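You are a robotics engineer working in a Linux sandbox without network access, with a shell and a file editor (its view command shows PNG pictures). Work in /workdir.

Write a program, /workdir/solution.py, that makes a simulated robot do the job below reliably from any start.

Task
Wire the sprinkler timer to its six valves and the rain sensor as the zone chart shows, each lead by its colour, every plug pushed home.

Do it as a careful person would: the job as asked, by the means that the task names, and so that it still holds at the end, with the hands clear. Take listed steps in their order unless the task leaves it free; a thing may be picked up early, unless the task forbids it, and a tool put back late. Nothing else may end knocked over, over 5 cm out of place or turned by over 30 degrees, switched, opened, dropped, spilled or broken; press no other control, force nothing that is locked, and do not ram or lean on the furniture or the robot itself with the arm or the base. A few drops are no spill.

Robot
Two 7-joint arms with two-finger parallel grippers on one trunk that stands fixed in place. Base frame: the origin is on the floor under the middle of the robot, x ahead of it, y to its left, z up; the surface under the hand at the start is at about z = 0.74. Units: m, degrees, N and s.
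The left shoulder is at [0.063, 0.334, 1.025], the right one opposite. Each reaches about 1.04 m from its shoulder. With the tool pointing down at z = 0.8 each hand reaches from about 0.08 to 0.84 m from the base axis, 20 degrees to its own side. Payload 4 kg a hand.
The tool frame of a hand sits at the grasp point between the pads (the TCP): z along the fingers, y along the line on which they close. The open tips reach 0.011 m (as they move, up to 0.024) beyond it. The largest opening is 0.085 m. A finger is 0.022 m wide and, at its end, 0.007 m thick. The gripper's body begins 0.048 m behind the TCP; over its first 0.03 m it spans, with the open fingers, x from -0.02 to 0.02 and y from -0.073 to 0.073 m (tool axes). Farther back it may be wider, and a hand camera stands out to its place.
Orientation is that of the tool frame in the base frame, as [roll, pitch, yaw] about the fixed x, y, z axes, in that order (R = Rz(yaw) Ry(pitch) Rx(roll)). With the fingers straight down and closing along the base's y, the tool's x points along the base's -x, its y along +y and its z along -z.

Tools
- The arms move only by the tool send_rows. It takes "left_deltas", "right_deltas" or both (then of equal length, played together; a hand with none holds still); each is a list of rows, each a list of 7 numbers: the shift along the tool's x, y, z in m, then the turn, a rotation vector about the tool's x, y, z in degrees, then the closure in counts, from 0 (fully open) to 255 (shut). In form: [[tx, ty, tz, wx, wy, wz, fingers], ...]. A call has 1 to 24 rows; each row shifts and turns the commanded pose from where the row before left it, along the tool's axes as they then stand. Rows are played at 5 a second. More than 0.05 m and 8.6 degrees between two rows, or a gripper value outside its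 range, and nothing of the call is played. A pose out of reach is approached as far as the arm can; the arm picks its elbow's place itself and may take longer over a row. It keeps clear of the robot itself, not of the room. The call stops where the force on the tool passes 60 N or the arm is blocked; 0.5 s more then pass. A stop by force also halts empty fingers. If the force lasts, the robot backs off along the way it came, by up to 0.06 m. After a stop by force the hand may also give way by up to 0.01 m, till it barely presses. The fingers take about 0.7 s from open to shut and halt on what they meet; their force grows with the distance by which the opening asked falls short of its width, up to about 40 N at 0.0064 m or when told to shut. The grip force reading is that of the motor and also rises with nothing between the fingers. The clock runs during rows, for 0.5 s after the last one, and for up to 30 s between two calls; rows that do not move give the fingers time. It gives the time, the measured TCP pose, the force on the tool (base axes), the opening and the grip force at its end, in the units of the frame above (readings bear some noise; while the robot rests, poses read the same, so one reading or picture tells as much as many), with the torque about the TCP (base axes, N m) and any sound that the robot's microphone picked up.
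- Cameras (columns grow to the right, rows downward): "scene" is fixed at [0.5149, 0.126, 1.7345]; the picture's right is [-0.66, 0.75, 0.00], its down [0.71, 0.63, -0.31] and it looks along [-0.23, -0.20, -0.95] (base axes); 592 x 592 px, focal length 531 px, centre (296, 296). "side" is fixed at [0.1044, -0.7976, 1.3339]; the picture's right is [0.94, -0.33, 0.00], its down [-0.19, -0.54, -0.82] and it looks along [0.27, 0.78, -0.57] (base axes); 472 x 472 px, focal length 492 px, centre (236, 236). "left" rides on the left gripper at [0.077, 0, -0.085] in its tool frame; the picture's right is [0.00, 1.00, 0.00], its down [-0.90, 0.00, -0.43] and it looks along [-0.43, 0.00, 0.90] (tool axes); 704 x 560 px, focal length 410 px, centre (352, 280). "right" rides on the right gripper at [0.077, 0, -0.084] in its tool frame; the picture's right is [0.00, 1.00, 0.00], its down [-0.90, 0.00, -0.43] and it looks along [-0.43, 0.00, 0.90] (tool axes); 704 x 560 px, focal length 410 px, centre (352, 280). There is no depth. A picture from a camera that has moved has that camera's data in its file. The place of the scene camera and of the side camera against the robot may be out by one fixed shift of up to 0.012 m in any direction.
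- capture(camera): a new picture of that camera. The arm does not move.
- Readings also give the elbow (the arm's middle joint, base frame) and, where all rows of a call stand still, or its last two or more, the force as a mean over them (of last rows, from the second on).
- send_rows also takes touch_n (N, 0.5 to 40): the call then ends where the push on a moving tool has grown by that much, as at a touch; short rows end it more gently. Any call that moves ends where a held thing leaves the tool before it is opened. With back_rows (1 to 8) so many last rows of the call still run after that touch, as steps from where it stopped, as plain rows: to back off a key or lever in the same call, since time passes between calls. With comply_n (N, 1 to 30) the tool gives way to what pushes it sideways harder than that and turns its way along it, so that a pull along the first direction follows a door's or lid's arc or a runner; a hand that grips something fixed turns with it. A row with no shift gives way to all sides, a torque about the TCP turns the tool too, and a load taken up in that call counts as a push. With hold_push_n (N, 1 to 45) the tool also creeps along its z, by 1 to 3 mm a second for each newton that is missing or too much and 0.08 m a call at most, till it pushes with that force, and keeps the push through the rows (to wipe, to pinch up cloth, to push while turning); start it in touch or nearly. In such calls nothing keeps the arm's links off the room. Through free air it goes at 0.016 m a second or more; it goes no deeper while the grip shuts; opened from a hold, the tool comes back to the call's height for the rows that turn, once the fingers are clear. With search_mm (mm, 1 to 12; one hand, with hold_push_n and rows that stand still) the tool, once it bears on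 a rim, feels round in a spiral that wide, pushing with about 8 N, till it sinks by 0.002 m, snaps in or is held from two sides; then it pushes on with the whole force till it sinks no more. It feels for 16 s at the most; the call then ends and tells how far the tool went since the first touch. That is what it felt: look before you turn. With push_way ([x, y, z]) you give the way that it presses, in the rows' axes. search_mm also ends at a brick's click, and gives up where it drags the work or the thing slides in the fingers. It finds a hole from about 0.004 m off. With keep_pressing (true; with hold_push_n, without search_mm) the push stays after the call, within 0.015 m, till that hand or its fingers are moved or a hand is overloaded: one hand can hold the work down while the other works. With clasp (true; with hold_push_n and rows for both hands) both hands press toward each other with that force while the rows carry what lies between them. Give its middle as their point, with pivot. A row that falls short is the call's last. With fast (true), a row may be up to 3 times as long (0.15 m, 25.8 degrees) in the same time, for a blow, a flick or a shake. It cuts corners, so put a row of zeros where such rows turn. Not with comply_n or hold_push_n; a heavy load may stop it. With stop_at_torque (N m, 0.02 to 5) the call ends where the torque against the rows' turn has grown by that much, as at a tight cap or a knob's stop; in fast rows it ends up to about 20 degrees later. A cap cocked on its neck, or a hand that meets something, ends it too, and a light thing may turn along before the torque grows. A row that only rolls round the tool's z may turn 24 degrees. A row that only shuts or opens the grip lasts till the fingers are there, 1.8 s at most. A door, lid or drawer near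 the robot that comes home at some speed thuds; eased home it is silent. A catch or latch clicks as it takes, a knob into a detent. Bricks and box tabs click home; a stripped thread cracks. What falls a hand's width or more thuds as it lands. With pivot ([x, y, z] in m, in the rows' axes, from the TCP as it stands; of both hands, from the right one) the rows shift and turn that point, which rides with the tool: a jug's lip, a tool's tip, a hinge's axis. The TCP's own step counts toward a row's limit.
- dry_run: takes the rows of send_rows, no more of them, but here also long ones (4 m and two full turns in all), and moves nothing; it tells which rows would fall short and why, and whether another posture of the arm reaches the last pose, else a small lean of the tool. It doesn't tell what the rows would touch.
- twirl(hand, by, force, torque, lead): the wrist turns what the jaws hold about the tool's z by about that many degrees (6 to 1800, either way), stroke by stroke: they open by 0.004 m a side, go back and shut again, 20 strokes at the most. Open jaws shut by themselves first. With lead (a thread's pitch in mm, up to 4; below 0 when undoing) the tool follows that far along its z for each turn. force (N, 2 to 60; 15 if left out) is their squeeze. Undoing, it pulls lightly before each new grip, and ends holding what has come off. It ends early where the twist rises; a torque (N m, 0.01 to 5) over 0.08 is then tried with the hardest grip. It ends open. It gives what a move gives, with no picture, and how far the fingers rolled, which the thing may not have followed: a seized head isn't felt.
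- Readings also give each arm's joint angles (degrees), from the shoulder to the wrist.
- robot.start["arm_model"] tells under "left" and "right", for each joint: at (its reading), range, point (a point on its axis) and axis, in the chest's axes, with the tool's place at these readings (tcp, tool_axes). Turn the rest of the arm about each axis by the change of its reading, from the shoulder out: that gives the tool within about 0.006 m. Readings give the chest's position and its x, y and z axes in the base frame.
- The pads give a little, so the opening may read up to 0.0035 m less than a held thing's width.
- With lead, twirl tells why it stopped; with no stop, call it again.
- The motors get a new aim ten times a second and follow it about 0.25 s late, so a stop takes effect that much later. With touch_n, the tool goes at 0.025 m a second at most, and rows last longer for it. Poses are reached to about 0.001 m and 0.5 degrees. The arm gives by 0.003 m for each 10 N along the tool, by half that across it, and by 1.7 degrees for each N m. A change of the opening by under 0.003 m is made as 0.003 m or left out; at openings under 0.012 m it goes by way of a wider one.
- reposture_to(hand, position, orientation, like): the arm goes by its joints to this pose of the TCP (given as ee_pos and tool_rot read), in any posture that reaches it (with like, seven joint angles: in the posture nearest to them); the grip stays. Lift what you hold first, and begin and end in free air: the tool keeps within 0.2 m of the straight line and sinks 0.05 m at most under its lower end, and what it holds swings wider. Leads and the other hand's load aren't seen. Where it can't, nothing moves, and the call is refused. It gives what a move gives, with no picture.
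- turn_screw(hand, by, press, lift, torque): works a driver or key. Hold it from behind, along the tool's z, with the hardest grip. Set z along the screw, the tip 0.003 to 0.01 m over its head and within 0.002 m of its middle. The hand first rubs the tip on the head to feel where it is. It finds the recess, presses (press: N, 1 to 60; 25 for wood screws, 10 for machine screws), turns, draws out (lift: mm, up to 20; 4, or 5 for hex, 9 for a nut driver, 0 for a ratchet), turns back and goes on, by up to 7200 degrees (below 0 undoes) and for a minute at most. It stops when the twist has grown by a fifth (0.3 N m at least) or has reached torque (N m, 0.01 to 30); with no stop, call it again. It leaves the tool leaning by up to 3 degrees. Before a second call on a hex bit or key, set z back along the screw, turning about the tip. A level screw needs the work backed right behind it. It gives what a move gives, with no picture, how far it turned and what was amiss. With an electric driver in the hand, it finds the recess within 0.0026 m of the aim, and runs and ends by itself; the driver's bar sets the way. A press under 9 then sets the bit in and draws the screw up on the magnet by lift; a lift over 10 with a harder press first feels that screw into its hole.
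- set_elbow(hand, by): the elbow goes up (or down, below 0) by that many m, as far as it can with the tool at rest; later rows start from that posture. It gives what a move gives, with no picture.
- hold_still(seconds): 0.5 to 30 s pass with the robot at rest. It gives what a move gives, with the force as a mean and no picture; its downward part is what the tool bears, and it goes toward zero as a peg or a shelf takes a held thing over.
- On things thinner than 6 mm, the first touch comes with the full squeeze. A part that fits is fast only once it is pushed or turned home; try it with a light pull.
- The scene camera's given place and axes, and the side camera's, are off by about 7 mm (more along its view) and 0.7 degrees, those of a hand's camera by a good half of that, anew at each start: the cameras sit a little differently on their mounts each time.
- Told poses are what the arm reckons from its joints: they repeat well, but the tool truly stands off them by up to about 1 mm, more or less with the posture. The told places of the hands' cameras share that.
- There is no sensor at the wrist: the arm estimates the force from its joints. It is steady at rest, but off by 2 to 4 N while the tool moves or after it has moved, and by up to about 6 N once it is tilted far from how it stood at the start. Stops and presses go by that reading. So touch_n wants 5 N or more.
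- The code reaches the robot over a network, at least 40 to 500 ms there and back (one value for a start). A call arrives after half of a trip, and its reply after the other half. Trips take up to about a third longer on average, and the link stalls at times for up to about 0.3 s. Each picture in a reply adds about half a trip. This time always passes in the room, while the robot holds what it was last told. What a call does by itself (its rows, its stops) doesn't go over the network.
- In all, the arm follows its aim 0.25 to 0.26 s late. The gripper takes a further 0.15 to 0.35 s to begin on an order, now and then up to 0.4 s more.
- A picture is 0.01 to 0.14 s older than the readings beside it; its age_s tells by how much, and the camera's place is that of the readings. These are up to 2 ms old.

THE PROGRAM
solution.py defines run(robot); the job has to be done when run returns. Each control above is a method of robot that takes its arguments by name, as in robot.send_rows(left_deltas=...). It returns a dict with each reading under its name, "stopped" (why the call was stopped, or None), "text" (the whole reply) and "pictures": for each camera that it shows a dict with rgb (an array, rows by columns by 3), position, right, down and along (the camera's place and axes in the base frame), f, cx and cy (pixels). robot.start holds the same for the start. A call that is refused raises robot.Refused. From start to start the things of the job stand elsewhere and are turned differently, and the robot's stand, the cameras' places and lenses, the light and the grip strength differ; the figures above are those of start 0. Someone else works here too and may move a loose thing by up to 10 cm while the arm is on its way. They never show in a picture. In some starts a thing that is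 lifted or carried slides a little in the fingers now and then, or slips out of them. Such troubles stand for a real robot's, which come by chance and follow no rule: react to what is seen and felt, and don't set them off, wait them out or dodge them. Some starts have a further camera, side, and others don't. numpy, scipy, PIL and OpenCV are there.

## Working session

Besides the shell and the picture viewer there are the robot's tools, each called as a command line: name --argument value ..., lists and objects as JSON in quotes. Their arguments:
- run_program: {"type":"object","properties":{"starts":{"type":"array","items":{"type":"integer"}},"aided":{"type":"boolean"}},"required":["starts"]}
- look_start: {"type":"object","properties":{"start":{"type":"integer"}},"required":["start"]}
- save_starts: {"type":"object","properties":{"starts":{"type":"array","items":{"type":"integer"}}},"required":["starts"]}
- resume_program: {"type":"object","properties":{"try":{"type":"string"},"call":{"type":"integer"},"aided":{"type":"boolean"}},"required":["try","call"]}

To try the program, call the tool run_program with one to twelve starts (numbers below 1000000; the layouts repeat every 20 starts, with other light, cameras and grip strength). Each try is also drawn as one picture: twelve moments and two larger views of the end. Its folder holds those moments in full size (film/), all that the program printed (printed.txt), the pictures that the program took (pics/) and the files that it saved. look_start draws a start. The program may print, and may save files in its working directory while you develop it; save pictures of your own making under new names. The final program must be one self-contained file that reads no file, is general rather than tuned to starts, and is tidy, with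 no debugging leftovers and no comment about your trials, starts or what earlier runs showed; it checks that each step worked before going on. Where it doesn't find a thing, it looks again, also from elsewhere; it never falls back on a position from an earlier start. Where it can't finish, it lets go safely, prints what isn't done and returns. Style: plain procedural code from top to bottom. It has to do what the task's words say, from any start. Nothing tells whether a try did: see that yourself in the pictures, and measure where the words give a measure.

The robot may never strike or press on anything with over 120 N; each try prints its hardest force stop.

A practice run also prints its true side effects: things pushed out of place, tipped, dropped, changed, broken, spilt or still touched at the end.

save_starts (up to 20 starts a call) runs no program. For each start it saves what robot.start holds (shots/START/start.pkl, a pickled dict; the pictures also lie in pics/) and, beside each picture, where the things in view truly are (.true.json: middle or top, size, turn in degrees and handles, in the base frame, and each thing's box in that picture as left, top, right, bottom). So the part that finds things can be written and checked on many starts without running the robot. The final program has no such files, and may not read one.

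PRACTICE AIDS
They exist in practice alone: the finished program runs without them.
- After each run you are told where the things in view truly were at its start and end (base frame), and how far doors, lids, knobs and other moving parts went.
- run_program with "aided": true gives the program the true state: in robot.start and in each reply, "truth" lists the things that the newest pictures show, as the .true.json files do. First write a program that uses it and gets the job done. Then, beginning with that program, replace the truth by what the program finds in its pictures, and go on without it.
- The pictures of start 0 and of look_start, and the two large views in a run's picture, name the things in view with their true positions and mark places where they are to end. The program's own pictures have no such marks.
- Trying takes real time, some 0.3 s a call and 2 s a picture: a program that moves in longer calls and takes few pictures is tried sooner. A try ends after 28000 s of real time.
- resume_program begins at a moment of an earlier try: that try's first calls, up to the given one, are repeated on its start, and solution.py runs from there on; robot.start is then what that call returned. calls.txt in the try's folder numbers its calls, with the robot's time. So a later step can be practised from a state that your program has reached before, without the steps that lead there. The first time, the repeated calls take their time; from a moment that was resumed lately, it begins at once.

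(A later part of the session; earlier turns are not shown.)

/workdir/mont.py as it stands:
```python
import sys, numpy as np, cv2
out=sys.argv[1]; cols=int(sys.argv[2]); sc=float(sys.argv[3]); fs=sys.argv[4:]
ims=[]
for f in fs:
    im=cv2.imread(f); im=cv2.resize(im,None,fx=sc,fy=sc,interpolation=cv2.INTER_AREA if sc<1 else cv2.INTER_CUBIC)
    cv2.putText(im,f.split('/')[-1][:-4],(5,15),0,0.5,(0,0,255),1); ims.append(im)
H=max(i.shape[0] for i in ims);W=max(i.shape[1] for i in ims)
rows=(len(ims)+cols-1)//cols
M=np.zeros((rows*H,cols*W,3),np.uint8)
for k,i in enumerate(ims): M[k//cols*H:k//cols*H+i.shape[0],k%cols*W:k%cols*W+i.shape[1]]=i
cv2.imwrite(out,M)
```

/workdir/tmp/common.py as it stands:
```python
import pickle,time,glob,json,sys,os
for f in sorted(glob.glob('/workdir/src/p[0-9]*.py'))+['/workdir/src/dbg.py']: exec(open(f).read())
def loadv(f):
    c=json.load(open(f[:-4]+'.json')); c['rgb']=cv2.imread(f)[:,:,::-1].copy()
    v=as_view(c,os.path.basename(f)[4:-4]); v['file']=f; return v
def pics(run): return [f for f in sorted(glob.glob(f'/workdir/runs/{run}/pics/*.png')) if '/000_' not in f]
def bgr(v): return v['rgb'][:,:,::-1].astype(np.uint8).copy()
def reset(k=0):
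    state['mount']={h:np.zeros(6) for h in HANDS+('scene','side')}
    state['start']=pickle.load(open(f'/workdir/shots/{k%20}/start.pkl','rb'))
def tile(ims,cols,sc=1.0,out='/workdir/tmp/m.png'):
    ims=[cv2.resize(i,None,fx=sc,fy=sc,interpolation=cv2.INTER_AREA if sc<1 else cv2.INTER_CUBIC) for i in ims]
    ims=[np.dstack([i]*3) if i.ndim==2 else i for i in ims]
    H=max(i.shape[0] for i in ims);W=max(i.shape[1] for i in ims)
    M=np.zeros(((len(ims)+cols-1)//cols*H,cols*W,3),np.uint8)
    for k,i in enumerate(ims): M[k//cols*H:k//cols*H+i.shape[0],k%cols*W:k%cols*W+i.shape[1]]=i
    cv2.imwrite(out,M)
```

```bash
cd /workdir; for s in 0 9 16 11; do echo "######## $s"; grep -nE "^(====|SEAT|PUSH|FAILED|DANGLE|TOUCH|NO |True|False|   REFUSED)|stop|reach|heard: (pop|thud)" runs/012_start$s/printed.txt | cut -c1-190 | sed 's/np.float64//g' | head -70; done
```

```text
######## 0
21:True {'left': array([ 0.4186, -0.0921,  0.7392,  0.3408]), 'right': array([ 0.4165, -0.0935,  0.7393,  0.3408])} {'left': array([-0.0004,  0.0021, -0.0047,  0.0063, -0.0019,  0.003 ]), 'r
25:==== LEAD purple
39:TOUCH [ 0.7015 -0.0131 -0.6013]
71:DANGLE 0.9605244916279172 [ 0.5198 -0.3268  0.878 ] [ 0.0633 -0.0295 -0.9976] ((0.00800000000000002), (1.939121226601605e-17), (-0.017000000000000015))
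90:  #70 167.5 send l [0.4736, -0.0916, 0.8244] [-180, 0, 15] F [0.6, 0.5, -0.3] w 0.0129 q [33, 53, -27, 70, 24, 63, -76] ['the left tool went since the first touch: [0.0006, -0.0004, -0.00
91:SEAT 0 [0.9621 0.2116 2.1596] True
116:SEAT 0 [-0.1751  0.5524  6.8596] False
120:PUSH 0 [ 0.3249  0.2524 -1.4404] True
131:==== LEAD green
146:TOUCH [0.6015 0.3869 0.2987]
178:DANGLE 0.9786029010149436 [ 0.4444 -0.3289  0.888 ] [ 0. -0. -1.] ((0.0010000000000000141), (-2.273119278087704e-17), (-0.007000000000000006))
197:  #139 326.2 send l [0.4732, 0.0163, 0.8252] [-179, 0, 15] F [0.4, 0.9, -0.8] w 0.0129 q [25, 44, -21, 87, 18, 53, -66] ['the left tool went since the first touch: [0.0007, 0.0001, -0.00
198:SEAT 0 [1.2046 0.1135 2.9596] True
222:  #157 358.7 send l [0.3653, -0.002, 0.8534] [-180, 0, 0] F [1.3, 2.2, -0.5] w 0.0129 q [31, 35, -25, 101, 19, 49, -64] ['the left tool went since the first touch: [0.0003, 0.0004, -0.00
223:SEAT 0 [1.1956 0.4556 3.1596] True
234:==== LEAD orange
250:TOUCH [ 1.0015 -0.3131 -0.0013]
282:DANGLE 0.9936048906622077 [ 0.3947 -0.2763  0.878 ] [ 0. -0. -1.] ((-0.0010000000000000141), (2.273119278087704e-17), (-0.017000000000000015))
302:SEAT 0 [0.2904 0.1129 5.7596] False
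306:PUSH 0 [ 0.4904  0.4129 -1.0404] True
331:SEAT 0 [0.6925 0.5532 5.9596] False
335:PUSH 0 [ 1.2925  0.4532 -2.3404] True
346:==== LEAD blue
361:TOUCH [-0.6388 -0.3672 -0.1404]
393:DANGLE 0.9450341133570781 [0.5456 0.1395 0.884 ] [ 0. -0. -1.] ((0.004000000000000047), (4.8955380693420844e-18), (-0.01100000000000001))
412:  #278 656.4 send r [0.4712, -0.1647, 0.8232] [-180, 0, -15] F [1.8, -1.3, 1.1] w 0.0129 q [12, 36, -14, 105, 12, 41, -48] ['the right tool went since the first touch: [0.0001, 0.0003, -
413:SEAT 0 [0.2415 0.4452 0.8987] True
438:SEAT 0 [ -0.1322  -0.8111 -61.2013] False
442:PUSH 0 [  1.4678  -0.2111 -70.5013] False
455:SEAT 1 [  0.6678  -0.0111 -61.2013] False
458:  #311 731.1 send r [0.3671, -0.0935, 0.7749] [-180, -1, 0] F [1.2, -7.5, 38.9] w 0.0129 q [29, 37, -12, 118, 17, 27, -54] ['heard: pop']
459:PUSH 1 [  4.5678   0.2889 -75.4013] False
472:SEAT 2 [  0.3678  -0.5111 -62.2013] False
476:PUSH 2 [  4.0678  -0.5111 -81.6013] False
488:FAILED
######## 9
21:True {'left': array([ 0.3549, -0.1346,  0.7385, -6.7819]), 'right': array([ 0.3556, -0.1335,  0.7386, -6.7819])} {'left': array([-0.001 , -0.0058, -0.0031, -0.0043, -0.0028, -0.0019]), 'r
25:==== LEAD purple
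39:TOUCH [0.1819 0.3986 0.2218]
71:DANGLE 0.9719996501146503 [ 0.4577 -0.368   0.881 ] [ 0. -0. -1.] ((-0.001000000000000004), (-1.9416716440081856e-18), (-0.014000000000000012))
90:  #70 155.7 send l [0.4097, -0.1407, 0.8246] [-180, 1, 15] F [0.8, -0.7, 1.1] w 0.0128 q [40, 53, -27, 71, 23, 62, -84] ['the left tool went since the first touch: [0.0006, 0.0001, -0.006
91:SEAT 0 [1.1475 0.2353 3.0978] True
116:SEAT 0 [ 0.0199 -1.0483  9.5978] False
120:PUSH 0 [ 0.0199 -1.3483  3.9978] True
131:==== LEAD green
147:TOUCH [-0.1181 -0.0014  0.4218]
180:DANGLE 0.9820460927395905 [ 0.397  -0.3337  0.891 ] [ 0. -0. -1.] ((-0.0010000000000000035), (-2.0845533354460235e-17), (-0.0040000000000000036))
199:  #141 301.2 send l [0.4232, -0.0332, 0.8242] [-180, 1, 14] F [0.0, 0.6, 0.9] w 0.0128 q [31, 44, -23, 89, 20, 51, -75] ['the left tool went since the first touch: [0.0008, 0.0001, -0.00
200:SEAT 0 [1.8937 0.4909 2.6978] True
224:  #159 329.2 send l [0.312, -0.039, 0.8529] [180, 0, -7] F [0.2, -0.1, 0.5] w 0.0128 q [37, 35, -28, 102, 22, 48, -68] ['the left tool went since the first touch: [0.0001, 0.0003, -0.006
225:SEAT 0 [ 0.0636 -0.1888  3.3978] True
236:==== LEAD orange
252:TOUCH [-0.8508 -0.4206  0.1218]
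284:DANGLE 0.9706177331753432 [ 0.388  -0.2506  0.881 ] [ 0. -0. -1.] ((-0.004999999999999983), (2.321441980844144e-17), (-0.014000000000000012))
303:  #209 429.9 send l [0.4182, -0.0692, 0.824] [-180, 1, 15] F [-0.4, 0.1, 0.5] w 0.0128 q [36, 46, -21, 84, 17, 54, -75] ['the left tool went since the first touch: [0.0008, 0.0001, -0.00
304:SEAT 0 [1.145  0.2391 2.4978] True
329:SEAT 0 [-0.0941  0.3666 10.1978] False
333:PUSH 0 [ 0.1059 -0.0334  4.6978] True
344:==== LEAD blue
358:TOUCH [ 0.0369 -0.1608  0.5978]
390:DANGLE 0.7905523476677974 [0.4799 0.1093 0.886 ] [ 0.0688 -0.0121 -0.9976] ((0.000999999999999978), (8.902716091841017e-18), (-0.009000000000000008))
409:  #277 567.9 send r [0.401, -0.2124, 0.823] [180, 0, -15] F [-1.1, -0.9, 0.7] w 0.0128 q [16, 28, -3, 120, 2, 33, -36] ['the right tool went since the first touch: [0.0004, -0.0004, -0.0
410:SEAT 0 [ 0.3296 -1.0475  1.4218] True
434:  #295 597.0 send r [0.3019, -0.1278, 0.8508] [-180, 0, -7] F [-0.9, -1.1, 0.9] w 0.0128 q [29, 20, -13, 126, 7, 34, -54] ['the right tool went since the first touch: [0.0002, -0.0007, -
435:SEAT 0 [-0.0286 -0.6975  1.2218] True
446:==== LEAD white
462:TOUCH [ 0.4369 -0.1608  0.4978]
494:DANGLE 0.509640536841977 [0.4375 0.1008 0.872 ] [-0.0688  0.0121 -0.9976] ((0.02699999999999998), (1.0820788728548742e-17), (-0.02300000000000002))
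513:  #345 691.5 send r [0.3974, -0.2485, 0.8256] [-180, 2, -15] F [-1.2, -0.7, 0.9] w 0.0128 q [17, 26, 6, 122, -7, 33, -20] ['the right tool went since the first touch: [0.0009, -0.0006, -
514:SEAT 0 [ 0.9808 -1.3994  4.0218] True
532:FAILED
######## 16
21:True {'left': array([ 0.4654,  0.073 ,  0.7396, -3.4177]), 'right': array([ 0.4635,  0.0713,  0.7396, -3.4177])} {'left': array([-0.0008, -0.0028,  0.0003,  0.0029,  0.0057,  0.0014]), 'r
25:==== LEAD purple
39:TOUCH [1.6462 0.9241 5.5806]
71:DANGLE 0.9932315582757029 [ 0.4825 -0.1585  0.88  ] [-0.0696 -0.0061 -0.9976] ((-0.02100000000000002), (-3.688067953999658e-18), (-0.015000000000000013))
90:  #70 169.7 send l [0.5204, 0.0703, 0.8243] [-180, 1, 15] F [-1.2, -0.9, 0.8] w 0.0129 q [18, 45, -18, 85, 16, 53, -56] ['the left tool went since the first touch: [0.0006, 0.0002, -0.006
91:SEAT 0 [1.099  0.5466 1.6776] True
115:  #88 206.1 send l [0.4036, -0.0141, 0.8532] [-179, -4, -3] F [-0.2, -0.4, 0.6] w 0.0129 q [34, 37, -21, 96, 21, 49, -61] ['the left tool went since the first touch: [-0.0025, 0.0001, -0
116:SEAT 0 [-2.5278 -0.4518  2.5776] True
127:==== LEAD green
143:TOUCH [2.1462 0.4241 5.4806]
175:DANGLE 0.9681373247520698 [ 0.4345 -0.1647  0.89  ] [ 0.  0. -1.] ((-0.0010000000000000009), (-2.220446049250315e-19), (-0.0050000000000000044))
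194:  #138 304.1 send l [0.526, 0.1781, 0.8257] [-180, 1, 14] F [0.3, -1.2, -0.6] w 0.0129 q [11, 40, -10, 94, 8, 48, -40] ['the left tool went since the first touch: [0.0005, 0.0003, -0.007
195:SEAT 0 [0.2607 0.5386 3.0776] True
219:  #156 334.1 send l [0.4175, 0.1661, 0.8526] [-180, 0, -4] F [-0.3, -1.0, 0.2] w 0.0129 q [14, 28, -15, 112, 10, 41, -31] ['the left tool went since the first touch: [0.0004, 0.0007, -0.
220:SEAT 0 [0.6416 0.0683 1.9776] True
231:==== LEAD orange
247:TOUCH [-0.0538 -0.0759  0.2806]
279:DANGLE 0.9866912362973295 [ 0.3645 -0.1725  0.879 ] [ 0. -0. -1.] ((-0.0029999999999999784), (-4.6529226974024204e-18), (-0.016000000000000014))
298:  #206 432.6 send l [0.5247, 0.1425, 0.8246] [-180, 1, 14] F [-0.2, -0.4, -0.7] w 0.0129 q [18, 41, -6, 92, 6, 49, -41] ['the left tool went since the first touch: [0.0006, 0.0003, -0.00
299:SEAT 0 [1.1068 0.8746 1.9776] True
323:  #224 462.4 send l [0.4089, 0.0315, 0.8512] [180, 0, -4] F [-0.6, -1.2, -1.0] w 0.0129 q [32, 34, -12, 100, 9, 46, -44] ['the left tool went since the first touch: [-0.0002, 0.0006, -0.
324:SEAT 0 [0.0895 0.2282 0.5776] True
335:==== LEAD blue
350:TOUCH [ 0.3029  0.3274 -0.7224]
382:DANGLE 0.9907381370662665 [0.5433 0.2997 0.883 ] [ 0.  0. -1.] ((0.002000000000000002), (2.9580014750578386e-17), (-0.01200000000000001))
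401:  #273 560.3 send r [0.5125, -0.0024, 0.8265] [180, 0, -15] F [-2.4, -0.1, 1.5] w 0.0129 q [22, 49, -26, 79, 23, 57, -68] ['the right tool went since the first touch: [-0.0007, 0.0, -0.0
402:SEAT 0 [-0.5718  1.4108  3.8806] True
420:  #286 579.7 send l [0.4312, 0.2567, 1.0659] [122, 90, 17] F [1.1, -1.4, -3.0] w 0.0265 q [-37, 49, -17, 94, -50, 106, -38] ['heard: pop']
427:SEAT 0 [ 2.544  -2.5994 28.3806] False
431:PUSH 0 [ 3.144  -0.5994 25.1806] False
440:  #301 615.2 send r [0.4091, 0.0751, 0.8797] [-177, 0, -3] F [-2.1, -2.9, 6.7] w 0.0133 q [32, 41, -28, 84, 20, 58, -67] ['stops so far: 1, the hardest at 65 N', 'stopped in row 2 (right
441:  #302 616.2 send r [0.411, 0.0769, 0.8764] [-179, -1, -3] F [-2.2, -2.0, 20.8] w 0.0133 q [34, 42, -27, 82, 21, 60, -69] ['stops so far: 1, the hardest at 65 N']
442:  #303 617.5 send r [0.4111, 0.0765, 0.8762] [-179, 0, -4] F [-1.9, -1.4, 31.6] w 0.0133 q [34, 42, -27, 82, 21, 60, -68] ['stops so far: 1, the hardest at 65 N']
443:  #304 634.4 send r [0.4093, 0.0818, 0.8796] [178, 1, -4] F [-2.2, -8.3, 10.4] w 0.0129 q [36, 44, -26, 78, 19, 65, -68] ['the right tool went since the first touch: [-0.002, 0.0052, 0.0
444:SEAT 1 [-0.256   7.3006 28.9806] False
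447:  #306 637.0 send r [0.4089, 0.0817, 0.8777] [179, 0, -4] F [-7.8, -16.2, 45.8] w 0.0129 q [36, 43, -25, 79, 20, 63, -68] ['stops so far: 1, the hardest at 65 N']
448:PUSH 1 [-0.656   7.2006 27.0806] False
451:  #308 639.4 send r [0.408, 0.0836, 0.8917] [179, 1, -3] F [-1.6, -1.7, -1.1] w 0.0129 q [36, 43, -25, 77, 18, 66, -66] ['stops so far: 1, the hardest at 65 N']
452:  #309 640.8 send r [0.4101, 0.0764, 0.8794] [-180, 0, -4] F [-3.8, -0.3, 6.1] w 0.0129 q [35, 42, -25, 82, 19, 60, -67] ['stops so far: 1, the hardest at 65 N']
453:  #310 642.0 send r [0.4229, 0.0755, 0.878] [-180, 0, -3] F [-15.4, -5.7, 25.9] w 0.0129 q [34, 43, -25, 79, 19, 62, -65] ['stops so far: 1, the hardest at 65 N']
454:  #311 643.4 send r [0.4205, 0.08, 0.8788] [179, -1, -4] F [-6.6, -19.3, 45.5] w 0.0129 q [36, 43, -24, 79, 20, 62, -67] ['stops so far: 1, the hardest at 65 N']
455:  #312 645.0 send r [0.4033, 0.0796, 0.8762] [-178, -3, -5] F [10.6, -14.5, 50.5] w 0.0133 q [36, 40, -25, 85, 21, 56, -71] ['stops so far: 1, the hardest at 65 N']
456:  #313 646.5 send r [0.4025, 0.0749, 0.8807] [-177, -1, -3] F [-3.0, -1.6, 3.2] w 0.0133 q [34, 40, -26, 85, 19, 57, -67] ['stops so far: 2, the hardest at 65 N', 'stopped in row 3 (righ
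457:  #314 647.8 send r [0.4248, 0.0756, 0.8774] [-180, 0, -3] F [-14.4, -7.7, 25.5] w 0.0133 q [34, 43, -25, 79, 19, 62, -65] ['stops so far: 2, the hardest at 65 N']
458:  #315 649.1 send r [0.4231, 0.0756, 0.8774] [-179, -2, -4] F [0.7, -6.5, 37.0] w 0.0129 q [35, 42, -24, 81, 20, 59, -67] ['stops so far: 2, the hardest at 65 N']
459:  #316 650.8 send r [0.4106, 0.0758, 0.8759] [-179, 0, -4] F [1.1, -6.5, 47.2] w 0.0129 q [35, 42, -25, 82, 19, 59, -67] ['stops so far: 2, the hardest at 65 N']
460:  #317 667.7 send r [0.4078, 0.0786, 0.8795] [178, 1, -5] F [-1.4, -4.3, 7.4] w 0.0129 q [37, 43, -23, 78, 17, 64, -67] ['the right tool went since the first touch: [-0.0029, 0.0028, 0.0
461:SEAT 2 [-1.756   4.1006 28.8806] False
464:  #319 670.3 send r [0.4078, 0.0793, 0.8765] [179, 0, -5] F [-9.2, -13.5, 45.5] w 0.0129 q [37, 42, -23, 80, 17, 62, -68] ['stops so far: 2, the hardest at 65 N']
465:PUSH 2 [-1.756   4.8006 25.8806] False
468:  #321 672.8 send r [0.4055, 0.0801, 0.8882] [178, 2, -5] F [-1.8, -2.3, -0.2] w 0.0129 q [37, 43, -23, 77, 16, 66, -67] ['stops so far: 2, the hardest at 65 N']
469:  #322 674.1 send r [0.4055, 0.08, 0.8884] [178, 2, -5] F [-1.8, -2.3, -0.1] w 0.0269 q [37, 43, -23, 77, 16, 66, -67] ['stops so far: 2, the hardest at 65 N']
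470:  #323 676.2 send r [0.4061, 0.0794, 0.9288] [178, 2, -5] F [-1.4, -2.8, 0.3] w 0.0269 q [37, 40, -23, 74, 15, 72, -66] ['stops so far: 2, the hardest at 65 N']
471:  #324 678.5 send r [0.4052, 0.0797, 1.049] [178, 2, -5] F [-3.0, -0.2, -0.6] w 0.0269 q [38, 36, -23, 58, 12, 90, -63] ['stops so far: 2, the hardest at 65 N']
472:  #325 680.1 send r [0.4934, 0.0706, 1.0297] [178, 2, -5] F [-3.8, -1.9, -1.0] w 0.0269 q [35, 45, -23, 44, 15, 95, -55] ['stops so far: 2, the hardest at 65 N']
477:FAILED
######## 11
21:True {'left': array([ 0.4785, -0.0343,  0.7383, -3.5157]), 'right': array([ 0.4798, -0.0354,  0.7383, -3.5157])} {'left': array([-0.0038, -0.0016,  0.006 ,  0.0051, -0.0069, -0.0087]), 'r
25:==== LEAD purple
39:TOUCH [-0.1088 -0.5299  1.2914]
71:DANGLE 0.9837378546161408 [ 0.5657 -0.2709  0.879 ] [ 0. -0. -1.] ((0.0020000000000000087), (-9.164634396261103e-18), (-0.016000000000000014))
90:  #70 159.4 send l [0.5324, -0.037, 0.8277] [180, 1, 15] F [-1.5, 0.7, 1.4] w 0.0127 q [25, 54, -27, 68, 23, 64, -67] ['the left tool went since the first touch: [0.0004, 0.0004, -0.0058]
91:SEAT 0 [-0.0297  0.5832  6.445 ] True
115:  #88 189.8 send l [0.4193, -0.1207, 0.8516] [180, 0, -3] F [-0.3, -0.4, 0.9] w 0.0127 q [36, 50, -30, 73, 25, 64, -65] ['the left tool went since the first touch: [-0.0001, 0.0005, -0.0
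116:SEAT 0 [0.1861 0.091  2.345 ] True
127:==== LEAD green
143:TOUCH [ 0.1585 -0.3107  0.3914]
175:DANGLE 0.9765704799496111 [ 0.4977 -0.2691  0.889 ] [ 0. -0. -1.] ((0.0030000000000000057), (1.306287571626342e-17), (-0.006000000000000005))
194:  #138 291.7 send l [0.5407, 0.0705, 0.8277] [-180, 1, 15] F [1.0, -0.2, 0.5] w 0.0127 q [16, 47, -22, 80, 18, 57, -57] ['the left tool went since the first touch: [0.0017, 0.0005, -0.00
195:SEAT 0 [1.6475 0.2865 6.445 ] True
219:  #156 321.8 send l [0.4306, 0.059, 0.8516] [180, 0, -4] F [-0.5, 0.4, 1.2] w 0.0127 q [19, 36, -26, 100, 20, 48, -50] ['the left tool went since the first touch: [-0.0001, 0.0004, -0.00
220:SEAT 0 [0.4481 0.1298 2.345 ] True
231:==== LEAD orange
247:TOUCH [1.1912 0.9701 0.2914]
279:DANGLE 0.9727827447520252 [ 0.4269 -0.267   0.881 ] [-0.0656  0.0239 -0.9976] ((-0.0010000000000000106), (1.1291702216382591e-17), (-0.014000000000000012))
298:  #206 423.9 send l [0.5381, 0.0349, 0.8256] [-180, 0, 15] F [0.0, 0.2, 0.8] w 0.0127 q [21, 48, -20, 78, 18, 57, -59] ['the left tool went since the first touch: [0.0, 0.0003, -0.007]',
299:SEAT 0 [1.2551 0.6187 4.345 ] True
324:SEAT 0 [-0.1734  0.0757  9.745 ] False
328:PUSH 0 [0.2266 0.2757 4.145 ] True
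339:==== LEAD blue
354:TOUCH [-0.2313 -0.0282  0.445 ]
386:DANGLE 0.8757929526693096 [0.5805 0.1967 0.886 ] [ 0.0698  0.     -0.9976] ((-0.0010000000000000009), (-2.220446049250315e-19), (-0.009000000000000008))
405:  #275 572.2 send r [0.5311, -0.1104, 0.8236] [-180, 1, -15] F [1.4, 0.7, 0.1] w 0.0127 q [12, 45, -22, 88, 19, 52, -54] ['the right tool went since the first touch: [0.0006, 0.0001, -0.
406:SEAT 0 [1.808  0.146  2.2914] True
430:  #293 602.6 send r [0.4269, -0.0312, 0.8522] [-180, 0, -4] F [2.3, 2.8, 1.1] w 0.0127 q [23, 38, -25, 96, 19, 50, -59] ['the right tool went since the first touch: [0.0003, 0.0002, -0.0
431:SEAT 0 [0.9895 0.8587 2.8914] True
442:==== LEAD white
458:TOUCH [ 0.4687 -0.7282  0.845 ]
490:DANGLE 0.6807153856443144 [0.5325 0.1977 0.878 ] [ 0.0698  0.     -0.9976] ((0.02100000000000002), (4.6629367034256616e-18), (-0.017000000000000015))
509:  #343 705.3 send r [0.528, -0.1462, 0.8248] [-180, 1, -15] F [3.1, 0.8, -1.0] w 0.0127 q [10, 42, -17, 91, 14, 49, -48] ['the right tool went since the first touch: [0.0005, -0.0003, -0
510:SEAT 0 [0.9156 0.2783 3.4914] True
534:  #361 736.0 send r [0.4185, -0.1661, 0.8521] [-179, 0, -4] F [3.0, 0.4, 0.3] w 0.0127 q [9, 28, -20, 112, 13, 41, -40] ['the right tool went since the first touch: [0.0001, -0.0007, -0.
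535:SEAT 0 [0.868  0.7047 2.7914] True
546:==== LEAD red
562:TOUCH [-0.3313  0.4718  0.645 ]
594:DANGLE 0.9572073423719655 [0.4415 0.1986 0.879 ] [ 0.0696  0.0061 -0.9976] ((-0.0020000000000000235), (2.862097441199892e-18), (-0.016000000000000014))
613:  #411 836.4 send r [0.5378, -0.0026, 0.8243] [180, 1, -15] F [1.8, 1.9, -0.7] w 0.0127 q [24, 51, -20, 73, 17, 60, -60] ['the right tool went since the first touch: [0.0006, 0.0, -0.007
614:SEAT 0 [1.8852 0.1493 2.9914] True
639:SEAT 0 [ 1.011  -0.2872  5.5914] False
643:PUSH 0 [1.411  0.2128 0.9914] True
654:==== LEAD yellow
669:TOUCH [ 0.2687 -0.1282  0.145 ]
701:DANGLE 0.9476558429457437 [0.3745 0.2006 0.887 ] [ 0.0688  0.0121 -0.9976] ((-0.000999999999999978), (8.75573823358646e-18), (-0.008000000000000007))
720:  #480 985.4 send r [0.5336, -0.0745, 0.8238] [180, 1, -15] F [3.3, 1.9, 1.5] w 0.0127 q [21, 45, -13, 83, 11, 53, -52] ['the right tool went since the first touch: [0.0007, 0.0, -0.0069
721:SEAT 0 [2.1004 0.1138 2.4914] True
746:SEAT 0 [  4.23    -4.2566 -52.5086] False
750:PUSH 0 [  4.43    -4.0566 -52.5086] False
762:  #511 1071.5 send r [0.435, 0.0099, 0.7966] [-179, 0, -3] F [2.5, 6.2, 8.5] w 0.0127 q [35, 43, -11, 94, 11, 43, -54] ['the right tool went since the first touch: [0.0055, -0.0027, -0.0
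763:SEAT 1 [  6.33    -2.9566 -52.7086] False
767:PUSH 1 [  6.63    -2.8566 -52.9086] False
780:SEAT 2 [ -1.17    -6.2566 -53.3086] False
784:PUSH 2 [ -1.07    -5.6566 -53.2086] False
796:FAILED
```

View /workdir/runs/012_start0/film.png

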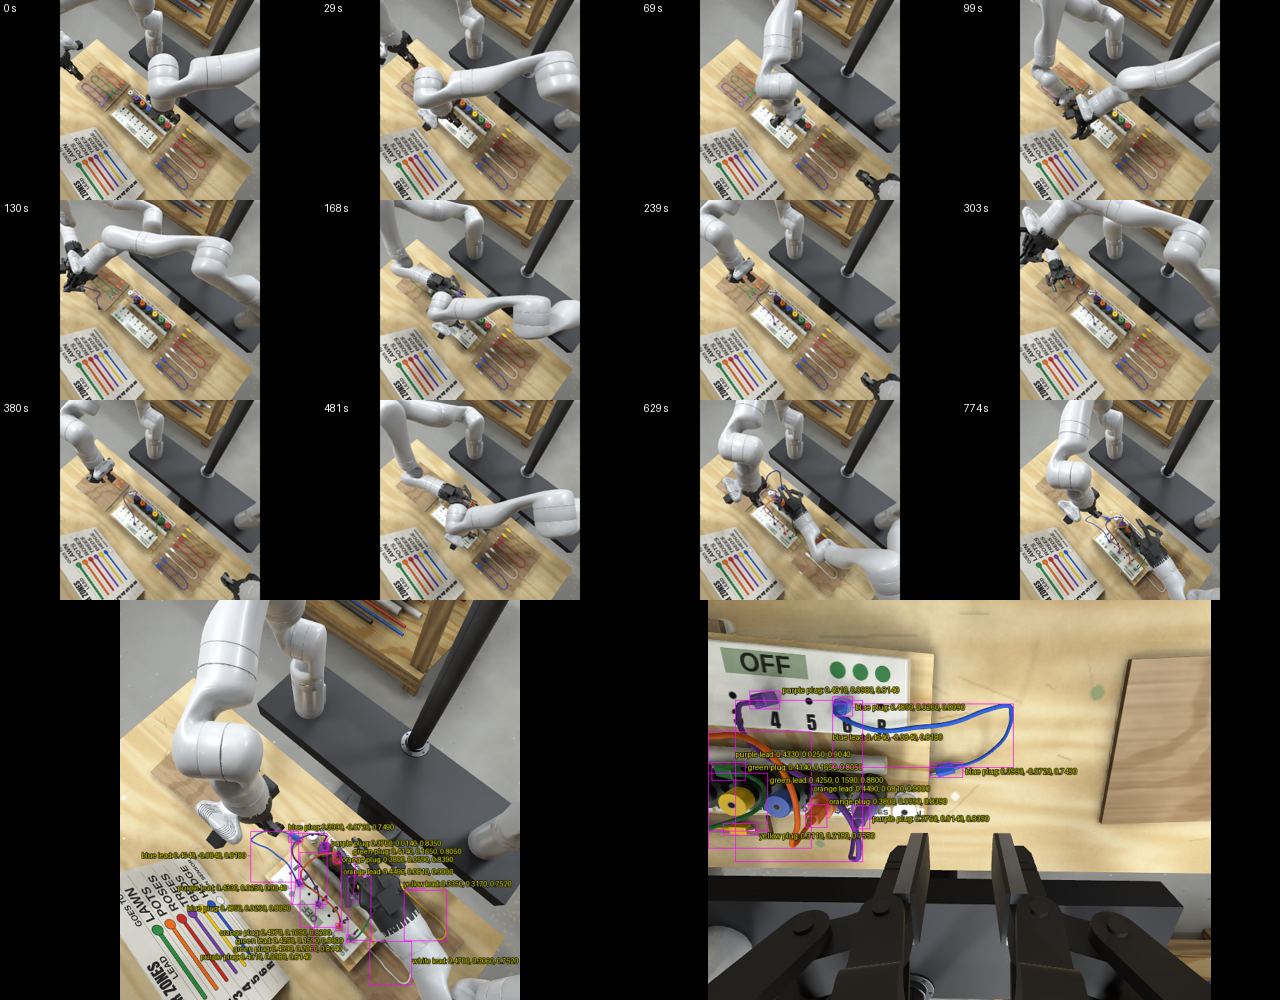

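```bash
cd /workdir && sed -n '404,440p' runs/012_start0/printed.txt | cut -c1-170 | grep -v "T \[\]"; P=runs/012_start0/pics; ls $P | grep png | tail -22 | tr '\n' ' '; python mont.py tmp/m.png 4 0.55 $(ls $P/*.png | tail -17 | head -12); grep -n "capture" runs/012_start0/calls.txt | tail -20 | head -14
```

```text
  #273 capture left
  #274 632.6 send l [0.3655, -0.1313, 0.986] [-99, 90, 156] F [0.3, -0.2, 0.8] w 0.0129 q [5, 55, -26, 112, -90, 68, -15] 
  #274 632.6 send r [0.4705, -0.1655, 0.93] [-180, 0, -15] F [1.9, -2.1, 1.4] w 0.0129 q [8, 26, -19, 97, 10, 58, -46] 
  #275 capture right
  #276 635.8 send r [0.4707, -0.1645, 0.8463] [180, 0, -15] F [1.1, 0.7, 1.1] w 0.0129 q [11, 34, -16, 103, 12, 46, -48] 
  #277 636.8 send r [0.4706, -0.1654, 0.8397] [-180, 0, -15] F [1.2, 0.6, 0.2] w 0.0129 q [11, 34, -16, 104, 13, 44, -48] 
  #278 656.4 send r [0.4712, -0.1647, 0.8232] [-180, 0, -15] F [1.8, -1.3, 1.1] w 0.0129 q [12, 36, -14, 105, 12, 41, -48] ['the right tool went since the first touch: [0
SEAT 0 [0.2415 0.4452 0.8987] True
  #279 capture right
  #280 658.4 send r [0.4712, -0.1646, 0.8232] [-180, 0, -15] F [1.7, -1.7, 1.4] w 0.0269 q [12, 36, -14, 105, 12, 41, -48] 
  #281 660.6 send r [0.4716, -0.1646, 0.8628] [-180, 0, -15] F [0.4, -0.9, 0.9] w 0.0269 q [12, 32, -15, 102, 11, 47, -47] 
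  #282 663.7 send r [0.4514, -0.1598, 1.0807] [-180, 0, -15] F [0.4, 0.2, 0.6] w 0.0269 q [11, 17, -17, 81, 5, 83, -43] 
  #283 665.6 send r [0.3627, -0.1383, 1.0816] [180, 0, -15] F [2.1, 0.8, 1.0] w 0.0515 q [16, 8, -20, 92, 3, 81, -50] 
  #284 capture right
  #285 668.8 send r [0.3629, -0.1377, 1.0206] [-180, 0, -15] F [1.6, -0.3, 1.9] w 0.052 q [15, 10, -19, 101, 3, 69, -50] 
  #286 670.4 send r [0.3628, -0.137, 1.0212] [-180, 0, -15] F [0.5, 1.2, 2.5] w 0.0131 q [16, 10, -19, 101, 3, 70, -50] 
   forceA [1.1, -2.6, -0.9] rel [ 1.797  -5.7034 35.6957]
  #287 671.9 send l [0.3653, -0.1312, 0.9861] [-139, 90, 116] F [0.6, -2.2, 1.2] w 0.0265 q [5, 55, -26, 112, -90, 68, -15] 
  #288 674.1 send l [0.3881, -0.045, 0.9854] [-18, 88, -123] F [0.0, -6.4, -3.1] w 0.0265 q [-4, 55, -22, 112, -79, 76, -18] 
  #289 capture left
  #290 capture right
  #291 677.6 send l [0.3872, 0.0931, 1.0663] [-6, 86, -111] F [2.1, -4.2, -20.0] w 0.0265 q [-21, 44, -18, 113, -65, 92, -27] 
  #292 680.3 send r [0.3624, -0.0937, 0.948] [180, 0, 0] F [-0.9, -1.5, 0.5] w 0.0129 q [19, 18, -24, 106, 9, 58, -47] 
  #293 capture right
  #294 683.3 send r [0.3627, -0.0933, 0.8745] [180, 0, 1] F [0.9, -0.5, 2.5] w 0.0129 q [22, 25, -21, 113, 13, 44, -51] 
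  #295 684.3 send r [0.3628, -0.0939, 0.8682] [-180, 0, 0] F [1.3, -1.6, 1.4] w 0.0129 q [22, 26, -21, 113, 13, 43, -51] 
  #296 697.3 send r [0.3624, -0.0946, 0.7891] [-180, 0, 0] F [-0.1, -2.3, 4.1] w 0.0129 q [26, 35, -16, 118, 18, 29, -55] 
SEAT 0 [ -0.1322  -0.8111 -61.2013] False
  #297 capture right
298_right.png 301_left.png 305_left.png 306_left.png 307_left.png 309_left.png 312_left.png 316_left.png 318_right.png 322_right.png 328_right.png 333_left.png 334_right.png 337_right.png 341_right.png 344_right.png 355_right.png 357_right.png 369_right.png 371_right.png 377_right.png 378_side.png 263:263 612.0 s capture
264:264 612.6 s capture
265:265 613.2 s capture
267:267 616.5 s capture
270:270 621.5 s capture
273:273 629.6 s capture
275:275 633.0 s capture
279:279 656.8 s capture
284:284 666.0 s capture
289:289 674.5 s capture
290:290 675.0 s capture
293:293 680.6 s capture
297:297 697.7 s capture
299:299 700.6 s capture
```

View /workdir/tmp/m.png

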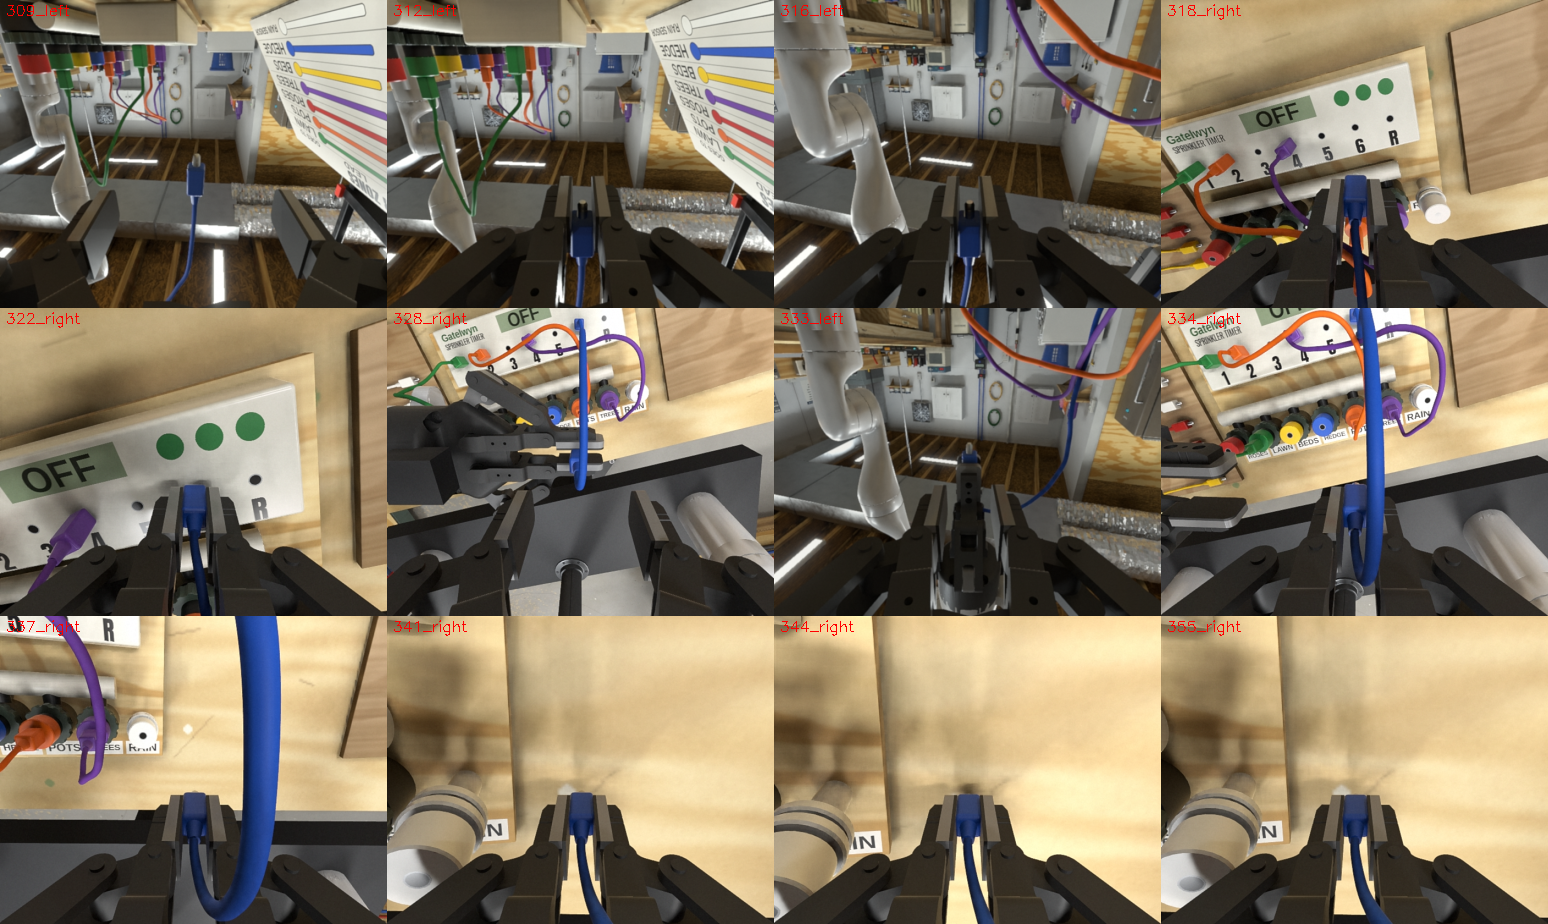

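```bash
cd /workdir && python - <<'E'
exec(open('/workdir/tmp/common.py').read())
ims=[]
for run in ('012_start11','012_start9'):
    fs=pics(run)
    for i,f in enumerate(fs):
        if 'side' in f and len(ims)<10:
            ims.append(cv2.imread(fs[i-1])[:420])
tile(ims,4,0.55)
ims=[]
for run in ('012_start11','012_start9'):
    fs=pics(run)
    for i,f in enumerate(fs):
        if 'side' in f and len(ims)<10:
            ims.append(cv2.imread(f)[130:380,120:400])
tile(ims,5,1.1,'/workdir/tmp/a.png')
E
grep -A1 -E "^(SEAT|PUSH).*True" runs/012_start11/printed.txt >/dev/null; awk '/^(SEAT|PUSH).*True/{c=7} c>0&&/send/{print substr($0,1,100)} {c--}' runs/012_start11/printed.txt | grep -v "w 0.012" | awk '{print $1,$5,$6,$7,$11,$12,$13,$14}' | tr '\n' ';'; sed -n '512,532p' runs/012_start9/printed.txt | cut -c1-170
```

```text
#72 [0.5324, -0.0369, 0.8276] F [-1.1, 0.5, 0.5];#73 [0.5327, -0.0374, 0.8674] F [-0.7, 0.0, -0.3];#74 [0.5133, -0.0423, 1.0795] F [-1.3, -1.1, 0.2];#75 [0.425, -0.0647, 1.0807] F [-0.5, 0.0, -0.7];#90 [0.4202, -0.1212, 0.8519] F [-1.2, -0.6, 0.7];#91 [0.4195, -0.121, 0.8915] F [-1.2, 0.1, -0.4];#92 [0.4195, -0.1213, 1.0115] F [-0.8, -0.4, 0.1];#93 [0.5131, -0.0333, 1.0295] F [-1.5, -1.9, -0.3];#140 [0.5406, 0.0705, 0.8276] F [-0.2, -0.2, 1.3];#141 [0.5407, 0.0702, 0.8678] F [-1.0, 0.8, -0.7];#142 [0.5195, 0.0651, 1.0791] F [-1.2, 1.0, -0.2];#143 [0.4312, 0.0434, 1.0806] F [-0.3, -0.9, 0.9];#158 [0.4306, 0.0589, 0.8518] F [-0.5, 0.5, 1.5];#159 [0.4309, 0.0598, 0.8917] F [-1.3, 0.5, -0.4];#160 [0.431, 0.0595, 1.0118] F [-0.3, 0.0, 0.7];#161 [0.5189, -0.0344, 1.0298] F [-0.6, 0.5, 0.5];#208 [0.5381, 0.0345, 0.8251] F [-1.4, 0.3, 0.9];#209 [0.5383, 0.0349, 0.865] F [-1.3, -0.2, -1.5];#210 [0.5166, 0.0289, 1.08] F [-0.8, 0.8, -1.2];#211 [0.4289, 0.0065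, 1.0804] F [-0.3, 0.5, 1.6];#228 [0.4222, -0.0756, 0.8537] F [-0.5, 0.9, 1.2];#229 [0.4208, -0.0746, 0.8668] F [-1.3, 0.0, -0.2];#230 [0.4206, -0.0756, 0.9869] F [-0.5, 0.1, -1.0];#231 [0.5173, -0.034, 1.0295] F [-1.9, -0.2, -1.9];#277 [0.5311, -0.1105, 0.8236] F [1.5, 0.5, -0.5];#278 [0.5314, -0.1107, 0.8633] F [2.2, 1.9, 0.0];#279 [0.5097, -0.1047, 1.0794] F [2.0, 1.5, -1.2];#280 [0.4245, -0.0837, 1.0809] F [1.9, 2.7, 0.3];#295 [0.427, -0.0311, 0.8524] F [1.9, 2.9, 1.2];#296 [0.4273, -0.031, 0.8924] F [1.9, 2.6, -0.6];#297 [0.4277, -0.0306, 1.0126] F [2.9, 2.5, -0.8];#298 [0.5097, -0.0364, 1.0291] F [-0.5, 1.2, -2.1];#345 [0.5281, -0.1462, 0.8249] F [3.0, 0.4, -0.9];#346 [0.5286, -0.146, 0.8652] F [3.1, 1.2, -0.7];#347 [0.5072, -0.1406, 1.0792] F [2.1, 1.9, 0.0];#348 [0.4221, -0.1192, 1.0802] F [1.7, 0.3, 1.3];#363 [0.4186, -0.1663, 0.8528] F [2.5, -0.5, 1.7];#364 [0.4193, -0.1656, 0.892] F [0.2, 0.7, -1.4];#365 [0.419, -0.1656, 1.0121] F [1.7, 2.3, 0.5];#366 [0.5077, -0.0351, 1.0295] F [2.2, 1.5, -1.7];#413 [0.5384, -0.0026, 0.824] F [2.3, 1.7, -0.3];#414 [0.5388, -0.0022, 0.864] F [1.1, 1.0, -2.4];#415 [0.5177, 0.0028, 1.0798] F [1.0, -0.6, -0.8];#416 [0.4302, 0.0248, 1.0804] F [2.9, 2.0, 0.1];#433 [0.4365, 0.1026, 0.8505] F [2.0, 0.2, -0.4];#434 [0.434, 0.0949, 0.8582] F [1.0, 2.6, -1.4];#435 [0.4339, 0.0947, 0.9788] F [0.7, 0.5, -1.0];#436 [0.5148, -0.0364, 1.0306] F [1.4, 1.2, 0.1];#482 [0.5337, -0.0744, 0.824] F [2.5, 2.5, 1.8];#483 [0.5343, -0.0742, 0.8637] F [1.1, 0.6, 1.2];#484 [0.5121, -0.0691, 1.0788] F [3.1, 1.1, -2.1];#485 [0.4258, -0.0471, 1.0811] F [3.0, 0.1, 1.2];  #344 687.0 send r [0.3971, -0.2477, 0.8397] [-180, 0, -15] F [-0.1, -1.6, 0.9] w 0.0128 q [19, 24, 8, 122, -6, 34, -23] 
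  #345 691.5 send r [0.3974, -0.2485, 0.8256] [-180, 2, -15] F [-1.2, -0.7, 0.9] w 0.0128 q [17, 26, 6, 122, -7, 33, -20] ['the right tool went since the first touch: [0.
SEAT 0 [ 0.9808 -1.3994  4.0218] True
  #346 capture right
        T [([0.396, -0.248, 0.802], 0), ([0.291, -0.221, 0.983], 2)]
  #347 693.0 send r [0.3974, -0.2486, 0.8256] [-180, 2, -15] F [-1.4, -0.9, 0.0] w 0.0268 q [17, 26, 6, 122, -7, 33, -20] 
  #348 695.1 send r [0.3974, -0.2483, 0.8652] [-180, 1, -15] F [0.1, -0.6, 1.8] w 0.0268 q [18, 21, 7, 119, -6, 41, -22] 
  #349 698.0 send r [0.3773, -0.2418, 1.0805] [-180, 0, -15] F [-2.0, -0.7, 0.6] w 0.0268 q [22, 3, 7, 98, 0, 80, -30] 
  #350 699.6 send r [0.2909, -0.2182, 1.0802] [-180, 0, -15] F [-0.5, 1.0, 0.7] w 0.0517 q [26, -7, 0, 107, 0, 80, -41] 
  #351 capture right
        T [([0.396, -0.248, 0.802], 0), ([0.291, -0.22, 0.983], 2)]
  #352 702.1 send r [0.2911, -0.2175, 1.0212] [180, 0, -15] F [-3.0, -1.4, 0.8] w 0.0517 q [26, -5, 0, 116, 0, 69, -41] 
  #353 703.5 send r [0.2903, -0.2185, 1.021] [180, 0, -15] F [-3.4, -3.3, 0.6] w 0.0073 q [25, -5, 0, 116, 0, 69, -41] 
   forceA [1.2, 2.5, -1.0] rel [ 1.0349 -6.4352 35.2871]
  #354 704.8 send l [0.2924, -0.2133, 0.9856] [-25, 90, -130] F [1.2, -0.2, -0.7] w 0.0264 q [22, 54, -22, 116, -108, 70, -6] 
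  #355 706.9 send l [0.3156, -0.1268, 0.9859] [-21, 90, -126] F [0.1, -1.6, -0.3] w 0.0264 q [12, 52, -18, 121, -97, 75, -7] 
  #356 capture left
        T [([0.396, -0.248, 0.802], 0), ([0.291, -0.218, 0.984], 2)]
  #357 capture right
        T [([0.396, -0.248, 0.802], 0), ([0.291, -0.218, 0.984], 2)]
FAILED
```

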